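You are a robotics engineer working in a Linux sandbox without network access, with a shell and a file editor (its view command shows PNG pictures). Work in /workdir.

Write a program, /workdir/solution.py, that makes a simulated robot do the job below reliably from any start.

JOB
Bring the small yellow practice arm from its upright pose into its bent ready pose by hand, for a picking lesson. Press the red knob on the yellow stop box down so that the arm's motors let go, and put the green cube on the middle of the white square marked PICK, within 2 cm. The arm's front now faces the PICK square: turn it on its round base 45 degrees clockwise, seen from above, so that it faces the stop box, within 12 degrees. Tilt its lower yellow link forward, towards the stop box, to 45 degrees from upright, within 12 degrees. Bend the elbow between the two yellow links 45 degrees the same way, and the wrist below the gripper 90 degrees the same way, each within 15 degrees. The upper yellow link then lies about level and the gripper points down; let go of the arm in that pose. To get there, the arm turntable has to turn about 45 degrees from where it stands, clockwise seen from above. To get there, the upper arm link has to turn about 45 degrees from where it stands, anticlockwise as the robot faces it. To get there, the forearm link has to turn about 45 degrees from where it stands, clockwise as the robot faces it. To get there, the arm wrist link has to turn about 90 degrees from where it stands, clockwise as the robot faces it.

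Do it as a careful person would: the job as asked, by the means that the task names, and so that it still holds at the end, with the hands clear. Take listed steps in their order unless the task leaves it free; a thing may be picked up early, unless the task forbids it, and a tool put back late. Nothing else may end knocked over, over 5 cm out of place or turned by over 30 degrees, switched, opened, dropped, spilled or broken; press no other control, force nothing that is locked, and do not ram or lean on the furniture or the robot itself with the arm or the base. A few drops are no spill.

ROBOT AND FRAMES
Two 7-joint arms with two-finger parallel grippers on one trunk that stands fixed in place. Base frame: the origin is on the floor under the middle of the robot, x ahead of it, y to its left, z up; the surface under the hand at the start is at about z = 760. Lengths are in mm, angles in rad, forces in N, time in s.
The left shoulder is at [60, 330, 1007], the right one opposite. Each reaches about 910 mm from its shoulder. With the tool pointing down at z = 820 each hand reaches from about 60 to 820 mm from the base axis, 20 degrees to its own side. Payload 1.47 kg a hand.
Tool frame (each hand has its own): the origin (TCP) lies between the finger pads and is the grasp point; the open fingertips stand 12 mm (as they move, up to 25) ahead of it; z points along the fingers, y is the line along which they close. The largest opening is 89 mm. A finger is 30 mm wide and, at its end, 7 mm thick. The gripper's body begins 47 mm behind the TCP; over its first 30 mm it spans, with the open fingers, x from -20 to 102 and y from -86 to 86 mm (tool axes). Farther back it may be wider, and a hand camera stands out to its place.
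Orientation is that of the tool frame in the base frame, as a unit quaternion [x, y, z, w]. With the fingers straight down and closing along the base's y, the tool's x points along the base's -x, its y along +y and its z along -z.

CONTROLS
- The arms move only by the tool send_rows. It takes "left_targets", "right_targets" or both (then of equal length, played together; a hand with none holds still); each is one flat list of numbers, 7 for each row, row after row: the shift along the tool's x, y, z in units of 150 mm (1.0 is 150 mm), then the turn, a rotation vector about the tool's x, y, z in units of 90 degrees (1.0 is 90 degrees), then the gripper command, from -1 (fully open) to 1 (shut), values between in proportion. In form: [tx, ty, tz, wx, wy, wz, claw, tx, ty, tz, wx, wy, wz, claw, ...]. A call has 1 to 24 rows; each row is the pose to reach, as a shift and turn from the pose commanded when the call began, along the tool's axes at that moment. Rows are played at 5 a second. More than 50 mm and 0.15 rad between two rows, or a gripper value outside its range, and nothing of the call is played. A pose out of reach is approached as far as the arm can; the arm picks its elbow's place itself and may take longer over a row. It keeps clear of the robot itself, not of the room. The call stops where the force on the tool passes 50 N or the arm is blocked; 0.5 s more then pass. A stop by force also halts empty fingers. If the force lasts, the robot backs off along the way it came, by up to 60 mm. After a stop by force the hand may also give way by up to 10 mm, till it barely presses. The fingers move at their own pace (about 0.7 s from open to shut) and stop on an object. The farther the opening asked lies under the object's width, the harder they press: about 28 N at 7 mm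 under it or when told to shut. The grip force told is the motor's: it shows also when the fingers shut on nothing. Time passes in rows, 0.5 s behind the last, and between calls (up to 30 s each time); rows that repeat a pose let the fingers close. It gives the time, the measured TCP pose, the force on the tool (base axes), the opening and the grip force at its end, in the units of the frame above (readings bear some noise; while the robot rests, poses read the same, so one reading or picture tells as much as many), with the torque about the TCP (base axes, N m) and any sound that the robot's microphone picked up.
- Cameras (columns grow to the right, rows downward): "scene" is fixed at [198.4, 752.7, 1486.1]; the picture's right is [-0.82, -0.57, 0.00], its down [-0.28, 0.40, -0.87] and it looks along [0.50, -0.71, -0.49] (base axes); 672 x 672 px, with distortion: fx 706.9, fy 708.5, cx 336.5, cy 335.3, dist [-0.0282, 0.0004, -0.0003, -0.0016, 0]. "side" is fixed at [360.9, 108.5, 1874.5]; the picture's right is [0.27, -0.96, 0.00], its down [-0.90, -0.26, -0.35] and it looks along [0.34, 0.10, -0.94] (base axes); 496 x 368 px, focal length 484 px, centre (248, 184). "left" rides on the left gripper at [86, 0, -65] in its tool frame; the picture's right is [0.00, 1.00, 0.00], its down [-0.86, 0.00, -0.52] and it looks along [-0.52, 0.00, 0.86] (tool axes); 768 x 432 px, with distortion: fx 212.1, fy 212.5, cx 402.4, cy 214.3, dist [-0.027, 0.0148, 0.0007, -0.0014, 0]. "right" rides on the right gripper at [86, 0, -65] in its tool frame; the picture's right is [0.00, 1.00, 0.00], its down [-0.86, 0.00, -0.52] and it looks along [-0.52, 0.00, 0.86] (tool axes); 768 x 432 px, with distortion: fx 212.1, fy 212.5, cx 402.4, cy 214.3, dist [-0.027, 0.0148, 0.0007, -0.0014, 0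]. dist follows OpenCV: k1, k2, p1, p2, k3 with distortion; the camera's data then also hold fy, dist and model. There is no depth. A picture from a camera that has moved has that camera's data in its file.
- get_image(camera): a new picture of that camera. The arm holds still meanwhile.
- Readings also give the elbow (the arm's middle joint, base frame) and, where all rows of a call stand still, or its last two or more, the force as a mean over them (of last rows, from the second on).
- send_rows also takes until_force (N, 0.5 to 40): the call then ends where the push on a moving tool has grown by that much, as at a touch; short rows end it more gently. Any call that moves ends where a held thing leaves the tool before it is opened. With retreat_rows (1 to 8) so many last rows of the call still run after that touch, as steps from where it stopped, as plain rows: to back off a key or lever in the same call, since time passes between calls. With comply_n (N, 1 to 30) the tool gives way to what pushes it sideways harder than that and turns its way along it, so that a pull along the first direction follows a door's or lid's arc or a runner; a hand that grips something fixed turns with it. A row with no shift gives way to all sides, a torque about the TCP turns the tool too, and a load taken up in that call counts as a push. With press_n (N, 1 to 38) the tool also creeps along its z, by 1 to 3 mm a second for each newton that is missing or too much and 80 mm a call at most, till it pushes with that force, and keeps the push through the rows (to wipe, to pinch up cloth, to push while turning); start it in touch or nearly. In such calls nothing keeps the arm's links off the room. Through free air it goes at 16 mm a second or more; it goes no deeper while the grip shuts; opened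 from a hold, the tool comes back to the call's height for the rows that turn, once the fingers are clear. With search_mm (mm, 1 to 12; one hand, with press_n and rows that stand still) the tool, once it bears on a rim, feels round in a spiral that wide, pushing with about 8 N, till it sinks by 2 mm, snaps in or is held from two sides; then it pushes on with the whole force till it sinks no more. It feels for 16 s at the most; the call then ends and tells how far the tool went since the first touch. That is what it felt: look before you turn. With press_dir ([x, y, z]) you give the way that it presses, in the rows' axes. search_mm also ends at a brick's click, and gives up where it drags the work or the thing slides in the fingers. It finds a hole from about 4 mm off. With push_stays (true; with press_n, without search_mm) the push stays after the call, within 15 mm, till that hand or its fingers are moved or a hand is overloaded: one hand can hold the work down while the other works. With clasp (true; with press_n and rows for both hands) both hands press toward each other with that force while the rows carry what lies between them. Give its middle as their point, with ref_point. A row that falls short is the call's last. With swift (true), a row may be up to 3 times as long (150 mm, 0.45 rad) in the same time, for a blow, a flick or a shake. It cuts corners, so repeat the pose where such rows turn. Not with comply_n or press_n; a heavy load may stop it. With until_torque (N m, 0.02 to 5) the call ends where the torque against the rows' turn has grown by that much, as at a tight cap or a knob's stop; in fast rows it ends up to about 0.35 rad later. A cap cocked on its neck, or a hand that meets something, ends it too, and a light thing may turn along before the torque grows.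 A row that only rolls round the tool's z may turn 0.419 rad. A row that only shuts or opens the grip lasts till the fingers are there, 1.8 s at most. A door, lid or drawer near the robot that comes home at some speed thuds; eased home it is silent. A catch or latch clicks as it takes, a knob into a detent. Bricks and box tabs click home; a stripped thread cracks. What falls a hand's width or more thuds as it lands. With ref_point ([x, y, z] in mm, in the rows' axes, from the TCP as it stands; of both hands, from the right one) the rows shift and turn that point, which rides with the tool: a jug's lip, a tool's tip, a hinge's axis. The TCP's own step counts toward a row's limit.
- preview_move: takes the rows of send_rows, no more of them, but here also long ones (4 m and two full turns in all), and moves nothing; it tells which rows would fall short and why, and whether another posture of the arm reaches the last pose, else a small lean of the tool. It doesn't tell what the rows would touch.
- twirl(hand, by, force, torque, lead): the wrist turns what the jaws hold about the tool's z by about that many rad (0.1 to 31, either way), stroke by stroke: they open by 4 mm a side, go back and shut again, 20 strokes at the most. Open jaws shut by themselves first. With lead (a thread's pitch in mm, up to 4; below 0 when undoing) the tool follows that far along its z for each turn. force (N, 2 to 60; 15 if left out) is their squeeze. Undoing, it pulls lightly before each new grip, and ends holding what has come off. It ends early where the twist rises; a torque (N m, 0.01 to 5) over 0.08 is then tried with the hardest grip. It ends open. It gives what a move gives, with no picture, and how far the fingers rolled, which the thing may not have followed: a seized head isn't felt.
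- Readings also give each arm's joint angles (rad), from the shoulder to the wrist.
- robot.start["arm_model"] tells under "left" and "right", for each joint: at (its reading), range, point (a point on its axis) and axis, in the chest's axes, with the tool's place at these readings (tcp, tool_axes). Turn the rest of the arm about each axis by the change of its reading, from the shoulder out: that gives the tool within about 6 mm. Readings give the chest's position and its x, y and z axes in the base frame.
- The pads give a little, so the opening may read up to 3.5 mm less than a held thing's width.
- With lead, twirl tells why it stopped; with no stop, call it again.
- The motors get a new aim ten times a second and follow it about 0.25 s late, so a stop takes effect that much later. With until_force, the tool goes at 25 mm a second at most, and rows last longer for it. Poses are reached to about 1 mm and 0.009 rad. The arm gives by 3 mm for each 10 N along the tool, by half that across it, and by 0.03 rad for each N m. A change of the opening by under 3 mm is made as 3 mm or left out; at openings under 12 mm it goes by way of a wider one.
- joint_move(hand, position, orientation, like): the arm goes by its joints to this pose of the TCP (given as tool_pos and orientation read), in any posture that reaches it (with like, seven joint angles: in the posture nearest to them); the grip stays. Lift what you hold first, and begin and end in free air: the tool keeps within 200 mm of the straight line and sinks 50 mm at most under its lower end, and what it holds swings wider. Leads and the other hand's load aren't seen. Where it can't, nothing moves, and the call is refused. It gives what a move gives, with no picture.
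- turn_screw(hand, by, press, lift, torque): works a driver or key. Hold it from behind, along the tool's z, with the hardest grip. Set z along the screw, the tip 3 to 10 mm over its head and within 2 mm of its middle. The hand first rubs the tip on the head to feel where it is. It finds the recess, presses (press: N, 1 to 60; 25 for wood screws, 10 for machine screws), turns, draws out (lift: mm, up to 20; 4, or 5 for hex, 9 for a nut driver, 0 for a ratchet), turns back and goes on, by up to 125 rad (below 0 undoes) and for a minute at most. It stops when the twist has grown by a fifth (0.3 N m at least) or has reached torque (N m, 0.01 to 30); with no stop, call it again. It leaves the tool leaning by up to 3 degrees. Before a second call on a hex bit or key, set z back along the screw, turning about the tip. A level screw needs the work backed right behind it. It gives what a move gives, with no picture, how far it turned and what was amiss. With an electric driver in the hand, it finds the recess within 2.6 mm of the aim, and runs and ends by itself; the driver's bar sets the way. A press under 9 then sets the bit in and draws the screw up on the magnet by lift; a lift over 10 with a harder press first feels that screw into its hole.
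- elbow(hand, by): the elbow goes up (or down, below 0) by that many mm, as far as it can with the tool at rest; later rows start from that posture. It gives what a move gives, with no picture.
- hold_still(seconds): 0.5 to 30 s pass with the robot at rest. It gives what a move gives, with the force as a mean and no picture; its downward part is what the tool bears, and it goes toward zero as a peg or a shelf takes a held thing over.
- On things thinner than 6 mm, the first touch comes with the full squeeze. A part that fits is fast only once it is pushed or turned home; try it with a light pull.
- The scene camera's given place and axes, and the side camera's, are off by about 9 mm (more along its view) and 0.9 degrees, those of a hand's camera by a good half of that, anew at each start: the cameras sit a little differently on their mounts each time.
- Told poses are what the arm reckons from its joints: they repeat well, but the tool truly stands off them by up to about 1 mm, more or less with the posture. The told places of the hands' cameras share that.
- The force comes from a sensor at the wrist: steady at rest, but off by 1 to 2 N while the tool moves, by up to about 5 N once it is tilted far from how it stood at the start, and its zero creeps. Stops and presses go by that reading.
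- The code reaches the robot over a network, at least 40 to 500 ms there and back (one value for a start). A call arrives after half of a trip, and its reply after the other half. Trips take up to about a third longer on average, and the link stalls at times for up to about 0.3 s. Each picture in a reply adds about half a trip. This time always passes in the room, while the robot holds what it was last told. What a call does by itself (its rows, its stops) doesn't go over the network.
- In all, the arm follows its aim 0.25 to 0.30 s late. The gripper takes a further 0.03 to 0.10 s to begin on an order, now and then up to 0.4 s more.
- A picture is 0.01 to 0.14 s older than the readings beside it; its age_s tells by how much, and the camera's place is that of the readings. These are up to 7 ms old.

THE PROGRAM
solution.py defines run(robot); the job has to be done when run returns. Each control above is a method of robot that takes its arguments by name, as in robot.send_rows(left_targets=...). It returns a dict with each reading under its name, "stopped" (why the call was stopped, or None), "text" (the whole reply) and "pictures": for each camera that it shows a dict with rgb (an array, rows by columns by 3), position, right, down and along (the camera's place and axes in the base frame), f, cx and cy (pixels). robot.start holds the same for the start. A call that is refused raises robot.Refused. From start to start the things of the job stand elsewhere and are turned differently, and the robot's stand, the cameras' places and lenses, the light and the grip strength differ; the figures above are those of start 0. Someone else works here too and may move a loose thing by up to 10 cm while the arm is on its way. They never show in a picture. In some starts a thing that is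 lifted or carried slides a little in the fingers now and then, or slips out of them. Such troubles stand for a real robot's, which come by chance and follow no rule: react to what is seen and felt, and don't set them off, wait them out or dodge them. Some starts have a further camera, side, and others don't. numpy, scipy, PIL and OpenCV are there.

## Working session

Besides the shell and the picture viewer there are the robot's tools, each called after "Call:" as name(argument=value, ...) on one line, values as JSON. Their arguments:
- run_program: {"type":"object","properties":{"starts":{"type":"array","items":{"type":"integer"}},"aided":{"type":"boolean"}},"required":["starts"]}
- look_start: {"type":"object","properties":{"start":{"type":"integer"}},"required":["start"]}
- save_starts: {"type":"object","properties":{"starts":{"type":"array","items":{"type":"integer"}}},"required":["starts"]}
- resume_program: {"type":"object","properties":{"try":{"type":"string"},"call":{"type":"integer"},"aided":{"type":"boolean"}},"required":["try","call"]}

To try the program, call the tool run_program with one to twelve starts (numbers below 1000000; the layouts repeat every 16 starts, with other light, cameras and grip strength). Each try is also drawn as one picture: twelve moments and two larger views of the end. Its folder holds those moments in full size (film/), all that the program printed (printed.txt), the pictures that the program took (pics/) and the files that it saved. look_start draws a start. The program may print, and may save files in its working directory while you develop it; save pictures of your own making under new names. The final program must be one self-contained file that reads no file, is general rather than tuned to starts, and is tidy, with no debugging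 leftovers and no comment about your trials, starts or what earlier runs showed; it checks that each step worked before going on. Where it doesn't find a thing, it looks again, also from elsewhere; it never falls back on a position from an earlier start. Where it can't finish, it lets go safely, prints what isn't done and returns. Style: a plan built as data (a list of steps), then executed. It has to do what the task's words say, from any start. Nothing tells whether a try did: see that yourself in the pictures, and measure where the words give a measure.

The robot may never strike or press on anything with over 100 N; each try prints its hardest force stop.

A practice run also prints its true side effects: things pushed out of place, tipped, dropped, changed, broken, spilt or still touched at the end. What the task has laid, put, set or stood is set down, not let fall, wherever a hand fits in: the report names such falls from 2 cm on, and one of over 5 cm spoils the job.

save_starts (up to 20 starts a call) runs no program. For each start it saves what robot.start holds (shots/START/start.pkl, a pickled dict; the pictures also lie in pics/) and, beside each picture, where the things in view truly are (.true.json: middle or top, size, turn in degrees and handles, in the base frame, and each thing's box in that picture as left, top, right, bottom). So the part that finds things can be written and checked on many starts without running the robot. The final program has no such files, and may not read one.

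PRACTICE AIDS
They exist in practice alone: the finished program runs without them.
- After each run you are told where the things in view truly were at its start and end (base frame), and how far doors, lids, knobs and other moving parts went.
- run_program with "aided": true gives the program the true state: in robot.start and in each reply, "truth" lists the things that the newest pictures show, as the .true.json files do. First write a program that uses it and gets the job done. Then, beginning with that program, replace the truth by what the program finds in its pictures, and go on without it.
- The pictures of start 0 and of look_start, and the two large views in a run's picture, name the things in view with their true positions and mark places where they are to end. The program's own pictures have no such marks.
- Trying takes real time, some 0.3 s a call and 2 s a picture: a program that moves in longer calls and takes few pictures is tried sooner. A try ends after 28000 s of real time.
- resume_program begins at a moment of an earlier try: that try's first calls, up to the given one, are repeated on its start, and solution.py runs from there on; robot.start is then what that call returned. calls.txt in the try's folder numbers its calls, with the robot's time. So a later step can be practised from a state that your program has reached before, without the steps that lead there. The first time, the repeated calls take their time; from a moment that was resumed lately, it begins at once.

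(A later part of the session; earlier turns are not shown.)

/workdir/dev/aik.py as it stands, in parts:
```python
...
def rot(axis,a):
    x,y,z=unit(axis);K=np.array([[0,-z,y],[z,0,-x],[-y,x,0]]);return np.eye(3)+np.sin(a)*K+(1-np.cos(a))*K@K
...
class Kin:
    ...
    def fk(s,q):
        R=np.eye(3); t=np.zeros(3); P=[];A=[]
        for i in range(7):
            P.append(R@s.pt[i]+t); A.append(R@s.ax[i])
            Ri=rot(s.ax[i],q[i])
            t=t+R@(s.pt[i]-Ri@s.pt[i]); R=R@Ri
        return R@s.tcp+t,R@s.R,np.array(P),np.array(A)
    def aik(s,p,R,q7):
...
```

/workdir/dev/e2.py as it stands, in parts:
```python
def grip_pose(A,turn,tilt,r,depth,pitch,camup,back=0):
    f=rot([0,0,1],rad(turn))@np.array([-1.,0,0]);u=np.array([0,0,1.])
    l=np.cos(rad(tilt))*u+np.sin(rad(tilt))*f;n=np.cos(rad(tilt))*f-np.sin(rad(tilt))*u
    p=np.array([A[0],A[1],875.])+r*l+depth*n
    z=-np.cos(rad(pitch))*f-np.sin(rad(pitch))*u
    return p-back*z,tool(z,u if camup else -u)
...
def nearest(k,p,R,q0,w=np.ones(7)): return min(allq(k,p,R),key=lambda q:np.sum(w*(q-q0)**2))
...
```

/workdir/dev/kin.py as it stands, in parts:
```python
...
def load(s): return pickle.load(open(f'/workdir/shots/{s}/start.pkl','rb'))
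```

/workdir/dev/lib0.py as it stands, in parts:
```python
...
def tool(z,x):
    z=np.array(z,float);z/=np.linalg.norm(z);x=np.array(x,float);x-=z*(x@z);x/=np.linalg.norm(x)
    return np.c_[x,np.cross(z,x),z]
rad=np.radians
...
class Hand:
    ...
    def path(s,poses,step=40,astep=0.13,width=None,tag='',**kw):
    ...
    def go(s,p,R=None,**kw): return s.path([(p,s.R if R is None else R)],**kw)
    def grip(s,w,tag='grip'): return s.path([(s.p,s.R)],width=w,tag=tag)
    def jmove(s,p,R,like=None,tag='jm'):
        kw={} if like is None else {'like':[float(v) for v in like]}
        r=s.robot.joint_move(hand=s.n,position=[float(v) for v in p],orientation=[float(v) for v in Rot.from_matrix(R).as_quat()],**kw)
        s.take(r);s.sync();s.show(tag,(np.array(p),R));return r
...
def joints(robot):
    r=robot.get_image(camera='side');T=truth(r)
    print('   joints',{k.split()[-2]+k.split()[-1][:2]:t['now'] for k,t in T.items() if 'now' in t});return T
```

```bash
cd /workdir/runs/003_start4 && head -32 printed.txt | cut -c1-330; python3 -c "
import cv2,numpy as np,glob
I=[cv2.resize(cv2.imread(f),(448,448)) for f in sorted(glob.glob('film/*.png'))]
cv2.imwrite('/workdir/view/a.png',np.vstack([np.hstack(I[3:6]),np.hstack(I[6:9]),np.hstack(I[9:12])]))
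"; ls film
```

```text
[near] t=3.2 p=[640.1 230.6 902.7] err [ 0.1  0.6 -0.3] [0.11 0.23 0.  ] F=[-0.3  0.7 -0.1] T=[-0.1  -0.06  0.  ] w=0.0 gf=23.4 q=[ 0.37  0.47 -0.25  1.62  0.12  1.08 -3.05] stop=None
[press] t=5.7 p=[639.8 229.9 867.1] err [-0.2 -0.1 12.1] [ 0.11  0.11 -0.11] F=[-0.2 -0.2  1.2] T=[-0.07 -0.01  0.  ] w=0.0 gf=22.4 q=[ 0.36  0.5  -0.23  1.67  0.13  0.99 -3.05] stop=stopped in row 10 (left hand): the force on the tool passed its limit at 50 N (the readings are from after the stop); the commanded pose is now the
[up] t=7.5 p=[ 590.3  180.3 1043.6] err [0.3 0.3 0.6] [-0.   -0.34  0.11] F=[-0.4  0.5  0.2] T=[-0.07 -0.05  0.  ] w=88.9 gf=0.0 q=[ 0.43  0.25 -0.18  1.51  0.04  1.38 -2.9 ] stop=None
[ 0.78  1.38 -1.12  0.75 -0.27  0.1   1.4 ] [ 1.24  1.28 -1.33  1.45 -0.23 -0.15  1.45]
[jm] t=13.1 p=[ 793.3  -20.1 1005.5] err [-0.07 -0.1  -0.13] [-0.16 -0.02  0.01] F=[0.6 3.4 2.3] T=[-0.09  0.36 -0.47] w=88.9 gf=0.0 q=[ 1.24  1.28 -1.32  1.46 -0.15 -0.15  1.37] stop=None
preview: every row is in reach
[in] t=15.2 p=[881.9 -19.6 989.8] err [-0.1  0.4 -0.2] [-0.07  0.14  0.09] F=[0.8 3.8 2.2] T=[-0.11  0.34 -0.52] w=88.9 gf=0.1 q=[ 0.79  1.41 -1.17  0.76 -0.12  0.1   1.31] stop=None
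[grip] t=16.9 p=[881.8 -19.5 990.3] err [-0.2  0.5  0.3] [0.1  0.23 0.24] F=[1.3 3.6 2.5] T=[-0.23  0.36 -0.41] w=58.9 gf=27.5 q=[ 0.79  1.41 -1.16  0.76 -0.13  0.1   1.3 ] stop=None
[turn-5] t=18.3 p=[881.9 -17.9 990.1] err [-0.17  0.53  0.1 ] [0.05 0.23 0.85] F=[1.3 2.4 2.1] T=[-0.22  0.23 -0.01] w=58.9 gf=28.0 q=[ 0.78  1.38 -1.11  0.81 -0.14 -0.02  1.25] stop=None
[turn-10] t=19.6 p=[881.9 -16.5 990.2] err [-0.37  0.37  0.2 ] [0.1  0.25 0.63] F=[0.  3.1 2.2] T=[-0.04  0.24  0.01] w=58.9 gf=27.4 q=[ 0.72  1.35 -1.02  0.82 -0.19 -0.14  1.19] stop=None
[turn-15] t=20.8 p=[882.2 -14.9 990. ] err [-0.41  0.44  0.  ] [0.01 0.14 0.89] F=[-3.6  4.8  2.1] T=[-0.23  0.47 -0.01] w=58.9 gf=27.9 q=[ 0.65  1.33 -0.89  0.79 -0.27 -0.22  1.12] stop=None
   joints {'stopkn': 7.0, 'armtu': -13.7, 'armli': -0.0, 'forearmli': -0.0, 'wristli': -0.0, 'gripperja': 0.0, 'tarebu': -0.0}
[turn-20] t=22.2 p=[882.8 -13.5 990.1] err [-0.29  0.34  0.1 ] [-0.02  0.21  0.71] F=[-5.9  4.3  2.4] T=[-0.03  0.28 -0.02] w=58.9 gf=27.7 q=[ 0.53  1.31 -0.67  0.71 -0.44 -0.27  1.06] stop=None
[turn-25] t=23.5 p=[884.9 -12.3 990.6] err [1.21 0.09 0.6 ] [0.09 0.36 0.74] F=[-9.3  5.3  1.9] T=[-0.07  0.56 -0.05] w=59.3 gf=27.8 q=[ 0.33  1.34 -0.15  0.56 -0.73 -0.23  0.84] stop=None
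[turn-30] t=24.8 p=[885.4 -11.3 990.4] err [ 0.99 -0.3   0.4 ] [0.11 0.21 0.55] F=[2.8 0.6 2. ] T=[ 0.03  0.14 -0.03] w=59.3 gf=27.7 q=[ 0.18  1.4   0.5   0.58 -0.86 -0.17  0.33] stop=None
   joints {'stopkn': 7.0, 'armtu': -28.4, 'armli': -0.5, 'forearmli': -0.0, 'wristli': -0.0, 'gripperja': 0.0, 'tarebu': -0.0}
[turn-35] t=26.2 p=[886.3 -10.1 990.8] err [ 1.04 -0.42  0.8 ] [0.16 0.31 0.73] F=[-0.6  1.6  2.2] T=[ 0.03  0.21 -0.06] w=59.3 gf=28.4 q=[ 0.07  1.47  0.98  0.65 -0.9  -0.08 -0.13] stop=None
[turn-40] t=27.4 p=[887.1  -8.9 990.9] err [ 0.89 -0.47  0.9 ] [0.12 0.21 0.69] F=[1.3 0.8 2.9] T=[-0.02  0.25 -0.1 ] w=59.3 gf=27.9 q=[ 0.01  1.54  1.3   0.68 -0.87  0.04 -0.47] stop=None
[turn-45] t=28.6 p=[888.   -7.7 990.8] err [ 0.73 -0.43  0.8 ] [0.07 0.04 0.72] F=[ 2.4 -0.4  3.4] T=[ 0.12  0.1  -0.17] w=59.3 gf=28.0 q=[-0.01  1.6   1.52  0.67 -0.81  0.17 -0.75] stop=None
   joints {'stopkn': 7.0, 'armtu': -43.4, 'armli': -0.5, 'forearmli': -0.0, 'wristli': -0.0, 'gripperja': 0.0, 'tarebu': -0.0}
[grip] t=30.0 p=[887.6  -6.7 989.8] err [ 0.33  0.57 -0.2 ] [-0.02  0.19  0.11] F=[2.5 2.9 1.8] T=[ 0.11  0.22 -0.55] w=88.9 gf=0.2 q=[-0.02  1.6   1.54  0.68 -0.81  0.18 -0.77] stop=None
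   joints {'stopkn': 7.0, 'armtu': -43.4, 'armli': -0.5, 'forearmli': -0.0, 'wristli': -0.0, 'gripperja': 0.0, 'tarebu': -0.0}
[out] t=31.8 p=[ 824.6   55.2 1006.1] err [ 0.   -0.2   0.47] [0.05 0.16 0.03] F=[2.5 2.5 2. ] T=[ 0.13  0.24 -0.53] w=88.9 gf=0.1 q=[-0.45  1.36  1.23  1.35 -0.92 -0.11 -0.35] stop=None
[ 0.59  1.27 -0.78  0.74  2.62  0.74  1.2 ] [ 0.77  0.87 -0.79  1.54  2.58  1.08  0.95]
[jm] t=36.8 p=[ 810.1   70.2 1000.8] err [ 0.61 -0.31  0.8 ] [-0.18 -0.01 -0.26] F=[2.2 2.8 2.3] T=[ 0.23  0.2  -0.52] w=88.9 gf=0.1 q=[ 0.71  0.83 -0.7   1.52  2.54  1.05  0.91] stop=None
preview: every row is in reach
[in] t=39.0 p=[887.2  -6.5 998.8] err [-0.07  0.77 -1.2 ] [-0.    0.    0.28] F=[2.4 3.2 2. ] T=[ 0.22  0.18 -0.57] w=88.9 gf=0.0 q=[ 0.56  1.24 -0.65  0.74  2.54  0.71  1.15] stop=None
[grip] t=40.8 p=[887.2  -6.4 998.6] err [-0.07  0.87 -1.4 ] [-0.    0.    0.65] F=[2.5 2.9 2.2] T=[ 0.19 -0.08 -0.52] w=59.3 gf=27.6 q=[ 0.56  1.24 -0.65  0.74  2.54  0.7   1.14] stop=None
[tilt5] t=42.2 p=[881.7  -1.7 998.1] err [ 2.08 -2.08  0.14] [-0.44 -0.43  0.9 ] F=[15.4 -2.4  3.3] T=[ 0.11 -0.03 -0.23] w=58.9 gf=27.4 q=[ 0.58  1.19 -0.64  0.85  2.57  0.74  1.08] stop=None
[tilt10] t=43.4 p=[875.    5.  997.1] err [ 2.88 -2.88  2.12] [-0.58 -0.55  0.83] F=[14.6 -2.2  4.1] T=[ 0.05 -0.05 -0.24] w=58.9 gf=27.9 q=[ 0.62  1.15 -0.67  0.95  2.6   0.8   1.06] stop=None
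[tilt15] t=44.7 p=[866.9  12.8 995. ] err [ 2.07 -2.37  3.92] [-0.67 -0.77  0.8 ] F=[13.7 -1.9  5.6] T=[-0.01 -0.08 -0.3 ] w=58.9 gf=27.9 q=[ 0.63  1.1  -0.66  1.05  2.61  0.84  1.01] stop=None
   joints {'stopkn': 7.0, 'armtu': -43.6, 'armli': 11.7, 'forearmli': 0.0, 'wristli': 0.0, 'gripperja': 0.0, 'tarebu': -0.0}
00_0s.png
01_6s.png
02_13s.png
03_18s.png
04_24s.png
05_29s.png
06_42s.png
07_47s.png
08_52s.png
09_53s.png
10_60s.png
11_60s.png
```

View /workdir/view/a.png

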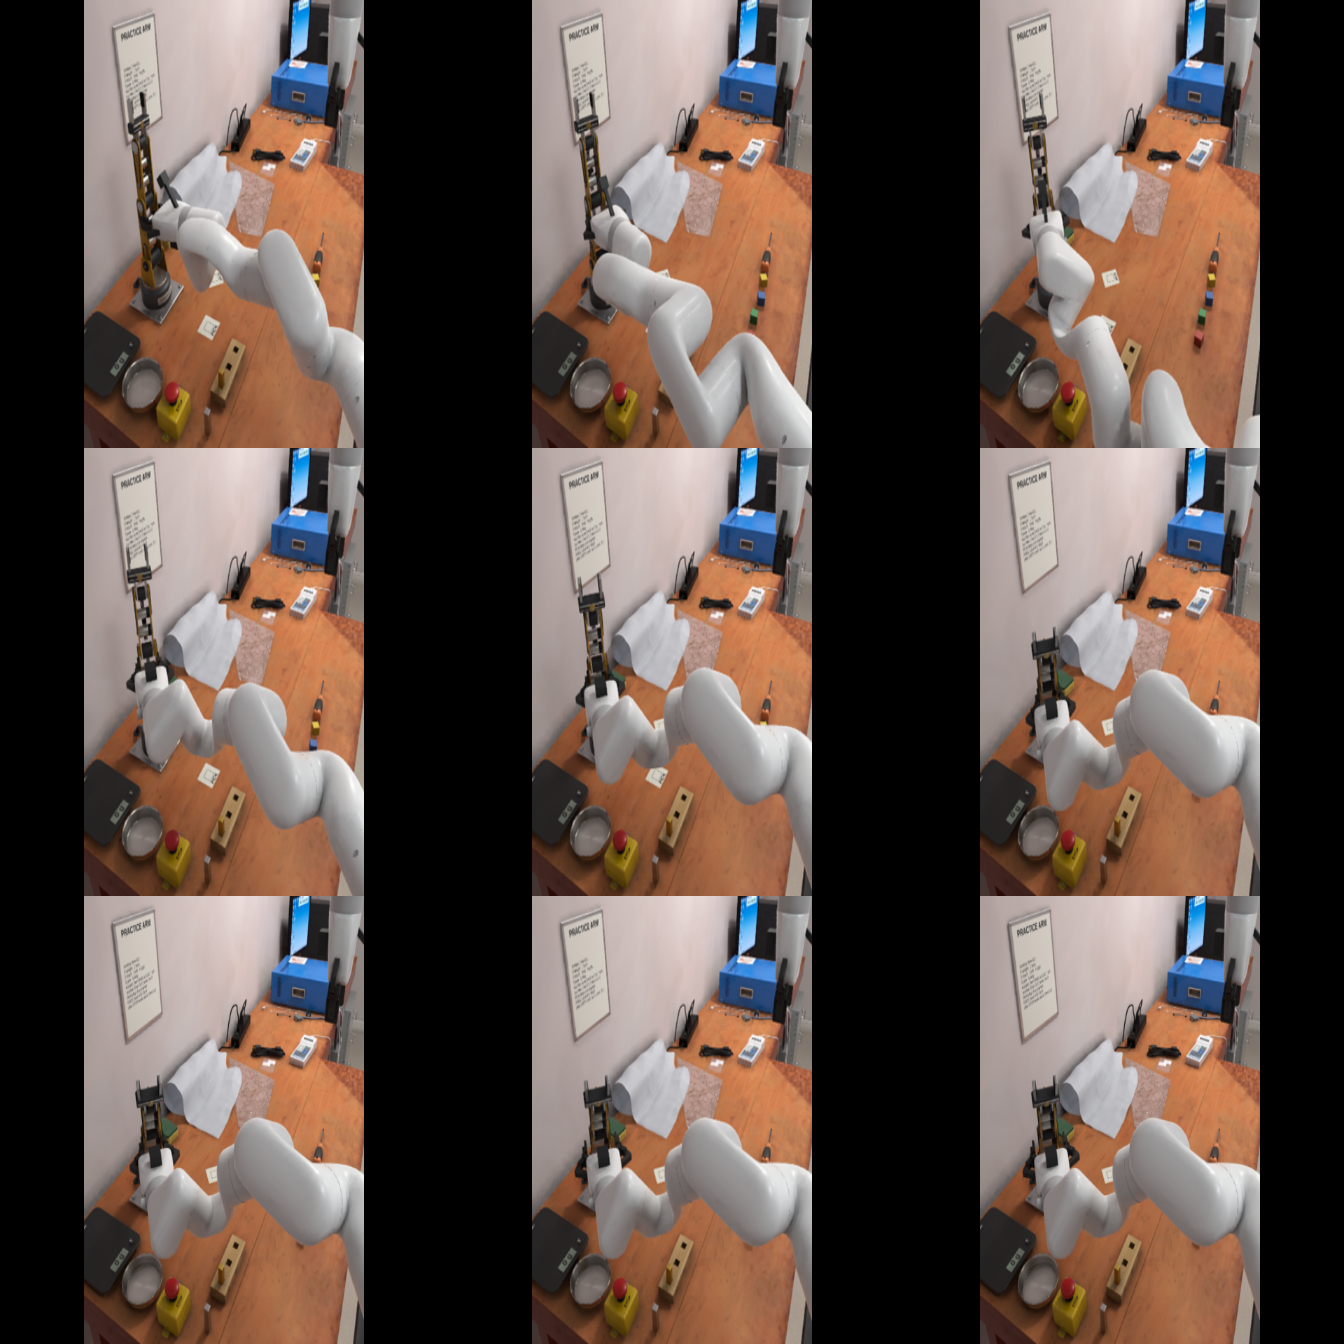

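```bash
cd /workdir/dev && cat > side.py <<'EOF'
def chain(A,q):
    f=rot([0,0,1],rad(q[0]))@np.array([-1.,0,0]);u=np.array([0,0,1.]);a=np.cross(f,u)
    P=[np.array([A[0],A[1],875.])];Ls=[];t=0
    for ln,dq in zip((150,130,40),q[1:]):
        t+=rad(dq);l=np.cos(t)*u+np.sin(t)*f;Ls.append(l);P.append(P[-1]+ln*l)
    return P,Ls,a
def side_pose(A,q,i,r,short,back=0,sg=-1):
    P,Ls,a=chain(A,q)
    return P[i]+r*Ls[i]-(short+back)*a,tool(a,sg*Ls[i])
EOF
cat > post3.py <<'EOF'
exec(open('lib0.py').read());exec(open('aik.py').read());exec(open('side.py').read())
d=pickle.load(open('/workdir/shots/0/start.pkl','rb'))
print(chain((900,0),(-45,45,0,0))[2])
for h in ('left','right'):
  k=Kin(d,h)
  for y in (130,80,30,-20):
    print('==',h,y)
    for q,i,r,sh,b in [((-45,45,0,0),1,85,8,120),((-45,45,0,0),1,85,8,0),((-45,45,45,0),1,85,8,0),((-45,45,45,0),2,42,20,0),((-45,45,45,90),2,42,20,0),((-45,45,45,90),2,42,20,150)]:
        p,R=side_pose((900,y),q,i,r,sh,b)
        Q=[q for q7 in np.arange(-3,3.01,0.05) for q in k.aik(p,R,q7) if q[1]>0 and abs(q[2])<1.6]
        if not Q: print(q,'none');continue
        s=''
        for sg in (1,-1):
          for fl in (0,1):
            G=[x for x in Q if x[5]*sg>0 and (abs(x[4])>1.57)==fl]
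            if G:
                b=max(G,key=lambda q:k.fk(q)[2][3][2]);s+=f' {b}'
        print(q,s)
EOF
python3 post3.py | cut -c1-200
```

```text
[ 0.71  0.71 -0.  ]
== left 130
(-45, 45, 0, 0)  [ 1.2   0.67 -0.76  1.69 -1.35  1.13 -0.15] [ 0.36  0.56  0.36  1.69 -1.79  1.58 -0.15] [ 0.6   1.31  0.28  0.52  1.28 -1.53  2.6 ] [ 0.74  1.32 -0.34  0.52  1.86 -1.37  2.6 ]
(-45, 45, 0, 0)  [ 0.87  0.74 -0.66  1.52 -1.47  0.98 -0.15] [ 0.59  0.65 -0.25  1.52 -1.68  1.16 -0.15]
(-45, 45, 45, 0)  [ 0.91  0.79 -0.71  1.63 -1.5   0.95  0.8 ] [ 0.26  0.67  0.19  1.65 -1.91  1.37  0.75]
(-45, 45, 45, 0)  [ 1.37  0.98 -1.3   2.   -1.35  0.55  0.95] [ 0.26  0.43  0.11  2.01 -1.93  1.34  0.9 ] [ 0.42  0.92  0.02  1.57  1.28 -1.37 -2.2 ] [ 0.91  1.05 -0.67  1.58  1.69 -0.97 -2.15]
(-45, 45, 45, 90)  [ 1.23  1.03 -1.12  1.83 -1.29  0.66  2.5 ] [ 0.46  0.62 -0.07  1.83 -1.85  1.3   2.5 ] [ 0.4   1.16  0.11  1.23  1.25 -1.4  -0.75] [ 0.67  1.18 -0.35  1.24  1.59 -1.16 -0.7 ]
(-45, 45, 45, 90)  [ 1.33  0.67 -0.73  1.99 -1.38  1.19  2.5 ] [ 0.35  0.57  0.41  1.99 -1.77  1.7   2.5 ] [ 0.58  1.06  0.19  1.46  1.39 -1.64 -0.65] [ 0.96  1.08 -0.34  1.46  1.76 -1.33 -0.65]
== left 80
(-45, 45, 0, 0)  [ 1.04  0.68 -0.48  1.53 -1.39  1.31 -0.2 ] [ 0.49  0.65  0.3   1.53 -1.75  1.63 -0.2 ]
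(-45, 45, 0, 0)  [ 1.02  0.88 -0.84  1.41 -1.23  0.94 -0.25] [ 0.25  0.74  0.37  1.41 -1.91  1.47 -0.25]
(-45, 45, 45, 0)  [ 1.05  0.92 -0.84  1.54 -1.28  0.91  0.7 ] [ 0.34  0.74  0.19  1.54 -1.86  1.43  0.7 ]
(-45, 45, 45, 0)  [ 1.2   0.69 -0.91  1.92 -1.5   0.94  0.9 ] [ 0.28  0.49  0.21  1.94 -1.88  1.43  0.85] [ 0.51  0.99  0.01  1.4   1.36 -1.39 -2.3 ] [ 0.89  1.09 -0.58  1.4   1.78 -1.07 -2.3 ]
(-45, 45, 45, 90)  [ 1.12  0.88 -0.84  1.74 -1.38  0.92  2.45] [ 0.56  0.68 -0.1   1.74 -1.76  1.33  2.45] [ 0.49  1.28  0.11  0.96  1.32 -1.42 -0.9 ] [ 0.75  1.32 -0.46  0.96  1.82 -1.17 -0.9 ]
(-45, 45, 45, 90)  [ 1.13  0.66 -0.43  1.85 -1.41  1.37  2.45] [ 0.44  0.66  0.42  1.85 -1.74  1.76  2.45] [ 0.89  1.18 -0.19  1.17  1.72 -1.47 -0.8 ]
== left 30
(-45, 45, 0, 0)  [ 1.16  0.84 -0.63  1.36 -1.2   1.28 -0.3 ] [ 0.39  0.84  0.61  1.36 -1.94  1.83 -0.3 ]
(-45, 45, 0, 0)  [ 0.9   0.88 -0.57  1.26 -1.31  1.13 -0.3 ] [ 0.41  0.82  0.26  1.26 -1.83  1.49 -0.3 ]
(-45, 45, 45, 0)  [ 0.91  0.88 -0.55  1.41 -1.38  1.13  0.65] [ 0.5   0.81  0.09  1.41 -1.76  1.43  0.65]
(-45, 45, 45, 0)  [ 1.31  0.82 -0.99  1.84 -1.3   0.91  0.8 ] [ 0.32  0.56  0.28  1.84 -1.84  1.52  0.8 ] [ 0.5   1.11  0.15  1.17  1.33 -1.5  -2.45] [ 0.85  1.16 -0.47  1.17  1.81 -1.19 -2.45]
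(-45, 45, 45, 90)  [ 1.18  0.96 -0.86  1.64 -1.23  0.95  2.35] [ 0.29  0.78  0.37  1.64 -1.91  1.6   2.35]
(-45, 45, 45, 90)  [ 0.83  0.71  0.03  1.69 -1.54  1.63  2.4 ] [ 0.71  0.72  0.18  1.69 -1.6   1.7   2.4 ] [ 0.89  1.49 -0.23  0.52  1.82 -1.56 -1.15]
== left -20
(-45, 45, 0, 0)  [ 1.14  0.98 -0.6   1.11 -1.12  1.37 -0.4 ] [ 0.5   0.99  0.65  1.11 -2.02  1.88 -0.4 ]
(-45, 45, 0, 0)  [ 0.92  1.01 -0.58  1.05 -1.2   1.2  -0.4 ] [ 0.42  0.97  0.43  1.05 -1.94  1.61 -0.4 ]
(-45, 45, 45, 0)  [ 0.98  1.   -0.61  1.24 -1.23  1.16  0.55] [ 0.4   0.95  0.39  1.24 -1.92  1.62  0.55]
(-45, 45, 45, 0)  [ 1.18  0.76 -0.74  1.72 -1.34  1.11  0.75] [ 0.39  0.64  0.3   1.72 -1.8   1.59  0.75] [ 0.53  1.33  0.38  0.74  1.17 -1.59 -2.7 ] [ 0.83  1.34 -0.5   0.74  1.97 -1.28 -2.7 ]
(-45, 45, 45, 90)  [ 1.05  0.93 -0.61  1.5  -1.3   1.15  2.3 ] [ 0.43  0.85  0.3   1.5  -1.84  1.61  2.3 ]
(-45, 45, 45, 90)  [ 1.14  0.85 -0.33  1.5  -1.3   1.5   2.3 ] [ 0.5   0.92  0.6   1.5  -1.84  1.97  2.3 ]
== right 130
(-45, 45, 0, 0)  [ 0.67  0.62 -0.04  1.46  2.84  0.53 -0.5 ] [ 0.56  0.88  0.02  1.47 -0.3  -0.8   2.55]
(-45, 45, 0, 0) none
(-45, 45, 45, 0) none
(-45, 45, 45, 0) none
(-45, 45, 45, 90) none
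(-45, 45, 45, 90)  [0.41 0.66 0.36 1.77 3.03 0.81 3.  ] [ 0.73  0.98 -0.02  1.67 -0.08 -1.08  0.05]
== right 80
(-45, 45, 0, 0)  [ 0.59  0.52 -0.02  1.62  2.75  0.61 -0.45] [ 0.48  0.8   0.02  1.61 -0.39 -0.88  2.6 ]
(-45, 45, 0, 0)  [ 0.75  1.1  -0.28  0.72  2.58  0.31 -0.  ] [ 0.28  1.43  1.27  0.85 -0.09 -0.32  1.2 ] [ 0.44  1.3   0.99  0.43  1.92 -0.03 -0.5 ]
(-45, 45, 45, 0)  [ 0.72  1.11 -0.15  0.81  2.78  0.38 -1.1 ] [ 0.34  1.53  1.13  0.78 -0.41 -0.39  0.8 ]
(-45, 45, 45, 0)  [ 0.68  0.99  0.13  1.    3.05  0.41 -1.6 ] [ 0.72  1.27  0.04  0.93 -0.09 -0.63  1.6 ]
(-45, 45, 45, 90)  [ 0.72  1.05 -0.04  1.01  2.96  0.5  -2.95] [ 0.57  1.43  0.29  0.78 -0.29 -0.61 -0.05]
(-45, 45, 45, 90)  [ 0.74  0.54 -0.09  1.92  2.99  0.9  -3.  ] [ 0.61  0.91  0.02  1.82 -0.17 -1.16  0.05]
== right 30
(-45, 45, 0, 0)  [ 0.49  0.44 -0.    1.76  2.66  0.68 -0.4 ] [ 0.33  0.75  0.08  1.73 -0.49 -0.94  2.6 ]
(-45, 45, 0, 0)  [ 0.61  0.89 -0.08  1.04  2.58  0.43 -0.2 ] [ 0.29  1.19  0.41  0.96 -0.66 -0.51  2.55] [ 0.09  1.29  1.26  0.74  2.6  -0.   -1.4 ]
(-45, 45, 45, 0)  [ 0.64  0.93 -0.09  1.13  2.74  0.53 -1.15] [ 0.4   1.26  0.25  0.96 -0.51 -0.64  1.75]
(-45, 45, 45, 0)  [ 0.73  0.82 -0.04  1.29  2.98  0.55 -1.4 ] [ 0.64  1.12  0.05  1.23 -0.18 -0.77  1.65]
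(-45, 45, 45, 90)  [ 0.67  0.91 -0.05  1.28  2.89  0.63 -2.9 ] [ 0.56  1.25  0.06  1.1  -0.3  -0.79  0.15]
(-45, 45, 45, 90)  [ 0.56  0.46  0.02  2.05  2.88  0.96 -3.  ] [ 0.49  0.86  0.06  1.94 -0.27 -1.23  0.05]
== right -20
(-45, 45, 0, 0)  [ 0.38  0.37  0.02  1.86  2.57  0.75 -0.35] [ 0.24  0.7   0.08  1.8  -0.59 -0.99  2.65]
(-45, 45, 0, 0)  [ 0.54  0.76 -0.07  1.25  2.54  0.54 -0.2 ] [ 0.27  1.07  0.21  1.12 -0.7  -0.66  2.75] [-0.13  1.36  1.41  0.93  2.85 -0.   -1.8 ]
(-45, 45, 45, 0)  [ 0.55  0.81 -0.05  1.33  2.68  0.63 -1.15] [ 0.36  1.15  0.14  1.16 -0.55 -0.77  1.85]
(-45, 45, 45, 0)  [ 0.67  0.71 -0.04  1.5   2.9   0.65 -1.35] [ 0.56  1.01  0.04  1.43 -0.26 -0.88  1.7 ]
(-45, 45, 45, 90)  [ 0.63  0.8  -0.07  1.47  2.83  0.74 -2.85] [ 0.49  1.15  0.03  1.3  -0.36 -0.9   0.2 ]
(-45, 45, 45, 90)  [ 0.47  0.4   0.01  2.16  2.78  1.02 -2.95] [ 0.43  0.82  0.01  2.03 -0.37 -1.3   0.1 ]
```

```bash
cd /workdir/dev && sed -n '/^def grip_pose/,/^def run/p' e2.py | head -n -1 > com.py && cat > e3.py <<'EOF'
def tq(robot):
    T=joints(robot);return [T[n]['now'] for n in ('arm turntable','upper arm link','forearm link','arm wrist link')],T
def run(robot):
    L=Hand(robot,'left');print(robot.start.keys())
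    K=Kin(robot.start,'left')
    q,T=tq(robot);A=np.array(T['arm turntable']['pivot'])
    L.grip(0)
    for t in (48,51,53): L.path([grip_pose(A,-45,t,125,18,0,0)],step=4,tag=f'tilt{t}')
    L.grip(89);q,T=tq(robot)
    L.go(L.p-L.R[:,2]*60+[0,0,-15],tag='back')
    L.go(L.p-np.array([.707,.707,0])*120,tag='aside')
    g=side_pose(A,q,1,85,8);pre=side_pose(A,q,1,85,8,150)
    qg=nearest(K,*g,np.array([0.9,0.9,-0.5,1.3,-1.3,1.1,-0.3]));qp=nearest(K,*pre,qg);print(qg,qp)
    L.jmove(*pre,like=qp);robot.get_image(camera='left');robot.get_image(camera='scene');tq(robot)
    L.go(*g,step=20,tag='in',width=70);L.grip(0);robot.get_image(camera='left');tq(robot)
    for t in range(9,46,9):
        r=L.path([side_pose(A,(q[0],q[1],t,0),1,85,8)],astep=0.03,tag=f'elb{t}');tq(robot)
    L.grip(70);q,T=tq(robot)
    L.go(L.p-L.R[:,2]*150,tag='back');robot.get_image(camera='left')
    L.go(*side_pose(A,q,2,42,20,80),tag='pre')
    L.go(*side_pose(A,q,2,42,20),step=20,tag='in');L.grip(0);robot.get_image(camera='left');tq(robot)
    for t in range(15,91,15):
        r=L.path([side_pose(A,(q[0],q[1],q[2],t),2,42,20)],astep=0.05,tag=f'wr{t}');tq(robot)
    L.grip(70);q,T=tq(robot)
    L.go(L.p-L.R[:,2]*150,tag='back');robot.get_image(camera='left');robot.get_image(camera='scene')
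    robot.hold_still(seconds=20);tq(robot)
EOF
cat lib0.py aik.py side.py com.py e3.py > ../solution.py
```

```text
(no output)
```

Call:
resume_program(try="003_start4", call=48, aided=true)

```text
start 4: the program ran to its end; ended at 137 s after 55 calls; force stops 1, the hardest at 50 N; side effects: none; picture: runs/004_start4/film.png
truly, at the start (base frame, mm): emergency stop knob middle [640.0, 230.0, 836.0], slid to 0.0 (shut 0.0, open 7.0); test cube middle [368.0, -192.0, 772.0], turned -85.0 degrees; pick sticker top [670.0, -20.0, 760.0], turned -90.0 degrees; arm turntable middle [900.0, -20.0, 852.0], turned to 0.0 degrees (shut 0.0, open 90.0); upper arm link middle [900.0, -20.0, 964.0], turned to -0.0 degrees (shut 0.0, open 85.0); forearm link middle [900.0, -20.0, 1100.0], turned to -0.0 degrees (shut 0.0, open 120.0); arm wrist link middle [900.0, -20.0, 1190.0], turned to -0.0 degrees (shut 0.0, open 90.0)
truly, at the end (base frame, mm): emergency stop knob middle [640.0, 230.0, 829.0], slid to 7.0 (shut 0.0, open 7.0); test cube middle [368.0, -192.0, 772.0], turned -85.0 degrees; pick sticker top [670.0, -20.0, 760.0], turned -90.0 degrees; arm turntable middle [900.0, -20.0, 852.0], turned to -45.2 degrees (shut 0.0, open 90.0); upper arm link middle [850.0, 30.0, 929.0], turned to 52.5 degrees (shut 0.0, open 85.0); forearm link middle [763.0, 118.0, 958.0], turned to 43.6 degrees (shut 0.0, open 120.0); arm wrist link middle [728.0, 154.0, 918.0], turned to 89.5 degrees (shut 0.0, open 90.0); right gripper jaw middle [711.0, 132.0, 879.0], slid to 0.0 (shut 0.0, open 21.0); peg block middle [545.0, 70.0, 773.0], turned -90.0 degrees; brass peg middle [545.0, 120.0, 796.0], turned -90.0 degrees; left gripper jaw middle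 [749.0, 170.0, 879.0], slid to 0.0 (shut 0.0, open 21.0); steel peg middle [540.0, 210.0, 790.0], turned -90.0 degrees; steel parts dish middle [758.0, 225.0, 777.0], turned -90.0 degrees; bench scale tare button middle [864.0, 160.0, 779.0], slid to -0.0 (shut 0.0, open 2.0); test cube middle [360.0, -120.0, 772.0], turned -99.0 degrees; test cube middle [360.0, -264.0, 772.0], turned -71.0 degrees
truly, parts that move: emergency stop knob slides from 0 (shut) to 7 (open) mm: 0 at the start, 0 to 7 on the way, 7 at the end; arm turntable turns from 0 (shut) to 90 (open) degrees: 0 at the start, -45.3 to 0 on the way, -45.2 at the end; upper arm link turns from 0 (shut) to 85 (open) degrees: -0 at the start, -0.5 to 52.6 on the way, 52.5 at the end; forearm link turns from 0 (shut) to 120 (open) degrees: -0 at the start, -0 to 43.7 on the way, 43.6 at the end; arm wrist link turns from 0 (shut) to 90 (open) degrees: -0 at the start, -0 to 89.5 on the way, 89.5 at the end; bench scale tare button slides from 0 (shut) to 2 (open) mm: -0 at the start, -0 to -0 on the way, -0 at the end; left gripper jaw slides from 0 (shut) to 21 (open) mm: 0 at the start, 0 to 0 on the way, 0 at the end; right gripper jaw slides from 0 (shut) to 21 (open) mm: 0 at the start, 0 to 0 on the way, 0 at the end
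0.83  0.88 -0.19] [0.12 0.05 0.04] F=[-3.4  4.7  3.1] T=[-0.25  0.31 -0.63] w=23.9 gf=28.3 q=[ 1.24  0.87 -0.81  1.75 -1.28  1.03  1.2 ] stop=None
   joints {'stopkn': 7.0, 'armtu': -45.3, 'armli': 52.6, 'forearmli': 43.6, 'wristli': 14.7, 'gripperja': 0.0, 'tarebu': -0.0}
[wr30] t=103.6 p=[686.6 167.3 927. ] err [-0.73  0.83 -0.47] [-0.04  0.18  0.13] F=[-3.   4.8  3.1] T=[-0.3   0.41 -0.79] w=23.9 gf=28.0 q=[ 1.23  0.91 -0.81  1.72 -1.25  1.02  1.46] stop=None
   joints {'stopkn': 7.0, 'armtu': -45.3, 'armli': 52.6, 'forearmli': 43.7, 'wristli': 29.6, 'gripperja': 0.0, 'tarebu': -0.0}
[wr45] t=105.7 p=[691.9 161.9 919.3] err [-0.76  0.81 -0.24] [0.12 0.53 0.06] F=[-5.9  5.   3. ] T=[-0.21  0.46 -0.72] w=23.9 gf=28.0 q=[ 1.23  0.95 -0.81  1.69 -1.22  1.01  1.7 ] stop=None
   joints {'stopkn': 7.0, 'armtu': -45.2, 'armli': 52.6, 'forearmli': 43.7, 'wristli': 44.2, 'gripperja': 0.0, 'tarebu': -0.0}
[wr60] t=107.6 p=[698.6 155.3 913.4] err [-0.65  0.87 -0.45] [-0.    0.53  0.09] F=[-6.4  5.   3.1] T=[-0.29  0.57 -0.57] w=23.9 gf=28.2 q=[ 1.22  0.99 -0.82  1.64 -1.19  1.    1.95] stop=None
   joints {'stopkn': 7.0, 'armtu': -45.2, 'armli': 52.6, 'forearmli': 43.7, 'wristli': 59.3, 'gripperja': 0.0, 'tarebu': -0.0}
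[wr75] t=109.6 p=[706.1 147.7 910.4] err [-0.55  0.75 -0.37] [0.18 0.56 0.27] F=[-3.1  4.9  2.8] T=[-0.38  0.73 -0.61] w=23.9 gf=28.1 q=[ 1.21  1.03 -0.83  1.59 -1.15  1.    2.18] stop=None
   joints {'stopkn': 7.0, 'armtu': -45.2, 'armli': 52.5, 'forearmli': 43.6, 'wristli': 74.3, 'gripperja': 0.0, 'tarebu': -0.0}
[wr90] t=111.6 p=[713.6 139.7 910.3] err [-0.76  0.54 -0.22] [0.08 0.58 0.16] F=[-4.1  3.7  3.3] T=[-0.45  0.71 -0.59] w=23.9 gf=28.1 q=[ 1.2   1.07 -0.84  1.54 -1.11  0.99  2.41] stop=None
   joints {'stopkn': 7.0, 'armtu': -45.2, 'armli': 52.5, 'forearmli': 43.6, 'wristli': 89.3, 'gripperja': 0.0, 'tarebu': -0.0}
[grip] t=113.8 p=[713.6 140.5 910.1] err [-0.76  1.34 -0.42] [ 0.18 -0.08  0.19] F=[-3.   3.6  3.3] T=[-0.36  0.36 -0.66] w=69.5 gf=0.1 q=[ 1.2   1.07 -0.84  1.54 -1.11  1.    2.42] stop=None
   joints {'stopkn': 7.0, 'armtu': -45.2, 'armli': 52.5, 'forearmli': 43.6, 'wristli': 89.5, 'gripperja': 0.0, 'tarebu': -0.0}
[back] t=115.5 p=[606.9  33.7 910.8] err [-0.84  0.05  0.28] [0.23 0.02 0.09] F=[-2.8  3.3  3.3] T=[-0.36  0.37 -0.62] w=69.5 gf=0.1 q=[ 1.44  1.02 -0.76  1.56 -0.99  1.25  2.38] stop=None
   joints {'stopkn': 7.0, 'armtu': -45.2, 'armli': 52.5, 'forearmli': 43.6, 'wristli': 89.5, 'gripperja': 0.0, 'tarebu': -0.0}
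```

```bash
cd /workdir/runs/004_start4 && head -38 printed.txt | cut -c1-200 | sed "s/'stopkn': 7.0, //; s/, 'gripperja.*//; s/, 'tarebu.*//"; python3 -c "
import cv2,numpy as np,glob
F=sorted(glob.glob('pics/*_left.png'))[-5:];print(F)
I=[cv2.imread(f) for f in F]
I.append(cv2.resize(cv2.imread(sorted(glob.glob('pics/*_scene.png'))[-1])[250:628,:],(768,432)))
cv2.imwrite('/workdir/view/a.png',np.vstack([np.hstack(I[:2]),np.hstack(I[2:4]),np.hstack(I[4:])]))
"
```

```text
dict_keys(['stopped', 'text', 'time_s', 'left_tool_pos', 'left_orientation', 'left_wrist_force', 'left_ft_torque', 'left_grip_width', 'left_grip_force', 'left_joint angles', 'left_elbow', 'right_tool_
   joints {'armtu': -43.8, 'armli': 38.0, 'forearmli': 0.1, 'wristli': 0.1
[grip] t=62.3 p=[828.9  49.3 964.8] err [ 0.   0.  -0.1] [-0.08  0.03  0.07] F=[1.4 3.  2.6] T=[ 0.26  0.02 -0.59] w=58.9 gf=27.2 q=[ 0.67  0.96 -0.65  1.4   2.65  1.03  0.86] stop=None
[tilt48] t=64.1 p=[824.3  57.1 948.2] err [-1.5   2.9   2.94] [-0.14 -0.12 -0.51] F=[-5.7  6.2 18.6] T=[-0.18 -0.05 -0.55] w=58.9 gf=27.8 q=[ 0.65  0.97 -0.64  1.42  2.61  1.06  0.86] stop=None
[tilt51] t=65.2 p=[821.5  60.4 940.2] err [-1.8   3.7   0.52] [-0.   -0.   -0.44] F=[-5.9  6.2 17.1] T=[-0.13 -0.08 -0.59] w=58.9 gf=28.1 q=[ 0.67  0.98 -0.66  1.44  2.62  1.09  0.86] stop=None
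[tilt53] t=66.3 p=[820.   62.1 935.8] err [-1.75  3.85 -0.05] [-0.   -0.   -0.44] F=[-7.   6.5 16.8] T=[-0.11 -0.06 -0.59] w=58.9 gf=28.0 q=[ 0.66  0.98 -0.65  1.45  2.62  1.09  0.85] stop=None
[grip] t=67.7 p=[821.   61.9 934.8] err [-0.75  3.65 -1.05] [-0.   -0.   -0.44] F=[2.2 3.  2.3] T=[ 0.24  0.21 -0.53] w=88.9 gf=0.1 q=[ 0.66  0.98 -0.64  1.44  2.62  1.09  0.85] stop=None
   joints {'armtu': -45.3, 'armli': 51.9, 'forearmli': 0.2, 'wristli': 0.2
[back] t=68.9 p=[777.5 104.6 908.8] err [ -1.82   3.92 -12.05] [ 1.39  1.44 -0.18] F=[2.1 2.6 2. ] T=[ 0.19  0.17 -0.5 ] w=88.9 gf=0.2 q=[ 0.68  0.88 -0.67  1.71  2.58  1.22  0.78] stop=None
[aside] t=70.3 p=[692.2  20.2 908.2] err [ -2.28   4.36 -12.65] [ 1.39  1.44 -0.33] F=[2.3 2.6 1.9] T=[ 0.19  0.17 -0.51] w=88.9 gf=0.1 q=[ 0.89  0.69 -0.62  1.96  2.72  1.14  0.58] stop=None
[ 1.03  1.   -0.73  1.22 -1.14  1.1  -0.2 ] [ 1.25  0.95 -0.64  1.26 -1.1   1.37 -0.2 ]
[jm] t=75.4 p=[ 657.7   -0.1 1019.7] err [ 0.21 -0.54 -0.07] [-0.02 -0.08  0.01] F=[-3.   3.   3.1] T=[-0.34  0.35 -0.6 ] w=88.9 gf=0.1 q=[ 1.25  0.95 -0.64  1.25 -1.1   1.37 -0.2 ] stop=None
   joints {'armtu': -45.3, 'armli': 51.9, 'forearmli': 0.2, 'wristli': 0.2
[in] t=78.1 p=[ 763.6  106.5 1019.1] err [-0.51  0.55 -0.67] [-0.16 -0.02  0.06] F=[-3.2  3.3  3. ] T=[-0.34  0.33 -0.66] w=69.9 gf=0.0 q=[ 1.    0.98 -0.68  1.22 -1.17  1.13 -0.19] stop=None
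[grip] t=79.4 p=[ 763.7  106.7 1020.2] err [-0.41  0.75  0.43] [ 0.35 -0.7  -0.58] F=[-3.7  4.7  3.1] T=[-0.07  0.02 -0.94] w=33.4 gf=27.3 q=[ 1.01  0.98 -0.69  1.23 -1.19  1.12 -0.17] stop=None
   joints {'armtu': -45.3, 'armli': 52.0, 'forearmli': 0.2, 'wristli': 0.2
[elb9] t=81.5 p=[ 758.4  111.8 1009.6] err [-0.64  0.73  0.71] [ 0.9  -0.23 -0.42] F=[-6.3  4.5  4.8] T=[ 0.2   0.33 -0.96] w=33.4 gf=27.5 q=[ 1.03  0.97 -0.71  1.28 -1.19  1.11  0.  ] stop=None
   joints {'armtu': -45.3, 'armli': 52.4, 'forearmli': 7.9, 'wristli': 0.3
[elb18] t=83.5 p=[754.4 116.  997.2] err [-0.74  0.99  0.43] [ 1.03 -0.22 -0.17] F=[-4.6  4.5  4.9] T=[ 0.21  0.21 -0.68] w=33.4 gf=27.6 q=[ 1.05  0.98 -0.72  1.31 -1.19  1.1   0.19] stop=None
   joints {'armtu': -45.3, 'armli': 52.4, 'forearmli': 16.8, 'wristli': 0.3
[elb27] t=85.5 p=[751.7 118.6 984.7] err [-0.91  1.04  0.78] [ 1.21 -0.07 -0.22] F=[-5.8  5.3  4.9] T=[ 0.13  0.28 -0.69] w=33.4 gf=26.9 q=[ 1.06  1.   -0.73  1.33 -1.19  1.09  0.37] stop=None
   joints {'armtu': -45.3, 'armli': 52.4, 'forearmli': 25.5, 'wristli': 0.4
[elb36] t=87.5 p=[750.3 120.  970.9] err [-1.24  1.35  0.23] [ 1.01 -0.32 -0.05] F=[-6.   5.3  3.4] T=[ 0.14  0.17 -0.68] w=33.4 gf=27.7 q=[ 1.06  1.02 -0.74  1.33 -1.18  1.08  0.55] stop=None
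   joints {'armtu': -45.3, 'armli': 52.5, 'forearmli': 34.8, 'wristli': 0.4
[elb45] t=89.5 p=[750.8 119.8 957.4] err [-1.13  1.54  0.06] [ 0.95 -0.17  0.18] F=[-7.3  6.8  3.7] T=[ 0.21  0.12 -0.77] w=33.4 gf=27.5 q=[ 1.06  1.05 -0.74  1.32 -1.16  1.08  0.72] stop=None
   joints {'armtu': -45.3, 'armli': 52.5, 'forearmli': 43.7, 'wristli': 0.5
[grip] t=91.3 p=[750.9 119.9 957.5] err [-1.03  1.64  0.16] [0.97 0.09 0.27] F=[-3.1  3.6  3.3] T=[-0.36  0.37 -0.67] w=69.5 gf=0.1 q=[ 1.06  1.05 -0.74  1.32 -1.15  1.08  0.71] stop=None
   joints {'armtu': -45.3, 'armli': 52.5, 'forearmli': 43.7, 'wristli': 0.5
[back] t=92.9 p=[644.7  13.7 957.6] err [-0.61  0.95  0.26] [0.09 0.27 0.05] F=[-2.8  4.1  3.1] T=[-0.35  0.35 -0.69] w=69.5 gf=0.0 q=[ 1.29  0.99 -0.67  1.37 -1.07  1.32  0.7 ] stop=None
[pre] t=95.1 p=[624.9 114.9 947.5] err [-0.07 -0.86  0.13] [-0.05  0.13  0.05] F=[-2.9  3.3  3.2] T=[-0.34  0.35 -0.62] w=69.5 gf=0.0 q=[ 1.37  0.79 -0.75  1.8  -1.23  1.19  0.92] stop=None
[in] t=97.5 p=[681.4 173.2 947.8] err [-0.43  1.17  0.43] [-0.05  0.13  0.05] F=[-2.9  3.5  3.2] T=[-0.34  0.35 -0.65] w=69.5 gf=0.1 q=[ 1.23  0.82 -0.79  1.77 -1.32  1.05  0.94] stop=None
[grip] t=98.7 p=[681.3 173.  947.4] err [-0.53  0.97  0.03] [-0.02  0.21 -0.03] F=[-3.2  3.6  3.3] T=[-0.54  0.52 -0.66] w=23.9 gf=27.7 q=[ 1.23  0.82 -0.79  1.77 -1.32  1.05  0.94] stop=None
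   joints {'armtu': -45.3, 'armli': 52.6, 'forearmli': 43.6, 'wristli': 0.5
[wr15] t=100.9 p=[682.8 171.1 936.9] err [-0.83  0.88 -0.19] [0.12 0.05 0.04] F=[-3.4  4.7  3.1] T=[-0.25  0.31 -0.63] w=23.9 gf=28.3 q=[ 1.24  0.87 -0.81  1.75 -1.28  1.03  1.2 ] stop=None
   joints {'armtu': -45.3, 'armli': 52.6, 'forearmli': 43.6, 'wristli': 14.7
[wr30] t=103.6 p=[686.6 167.3 927. ] err [-0.73  0.83 -0.47] [-0.04  0.18  0.13] F=[-3.   4.8  3.1] T=[-0.3   0.41 -0.79] w=23.9 gf=28.0 q=[ 1.23  0.91 -0.81  1.72 -1.25  1.02  1.46] stop=None
   joints {'armtu': -45.3, 'armli': 52.6, 'forearmli': 43.7, 'wristli': 29.6
[wr45] t=105.7 p=[691.9 161.9 919.3] err [-0.76  0.81 -0.24] [0.12 0.53 0.06] F=[-5.9  5.   3. ] T=[-0.21  0.46 -0.72] w=23.9 gf=28.0 q=[ 1.23  0.95 -0.81  1.69 -1.22  1.01  1.7 ] stop=None
['pics/073_left.png', 'pics/078_left.png', 'pics/096_left.png', 'pics/101_left.png', 'pics/120_left.png']
```

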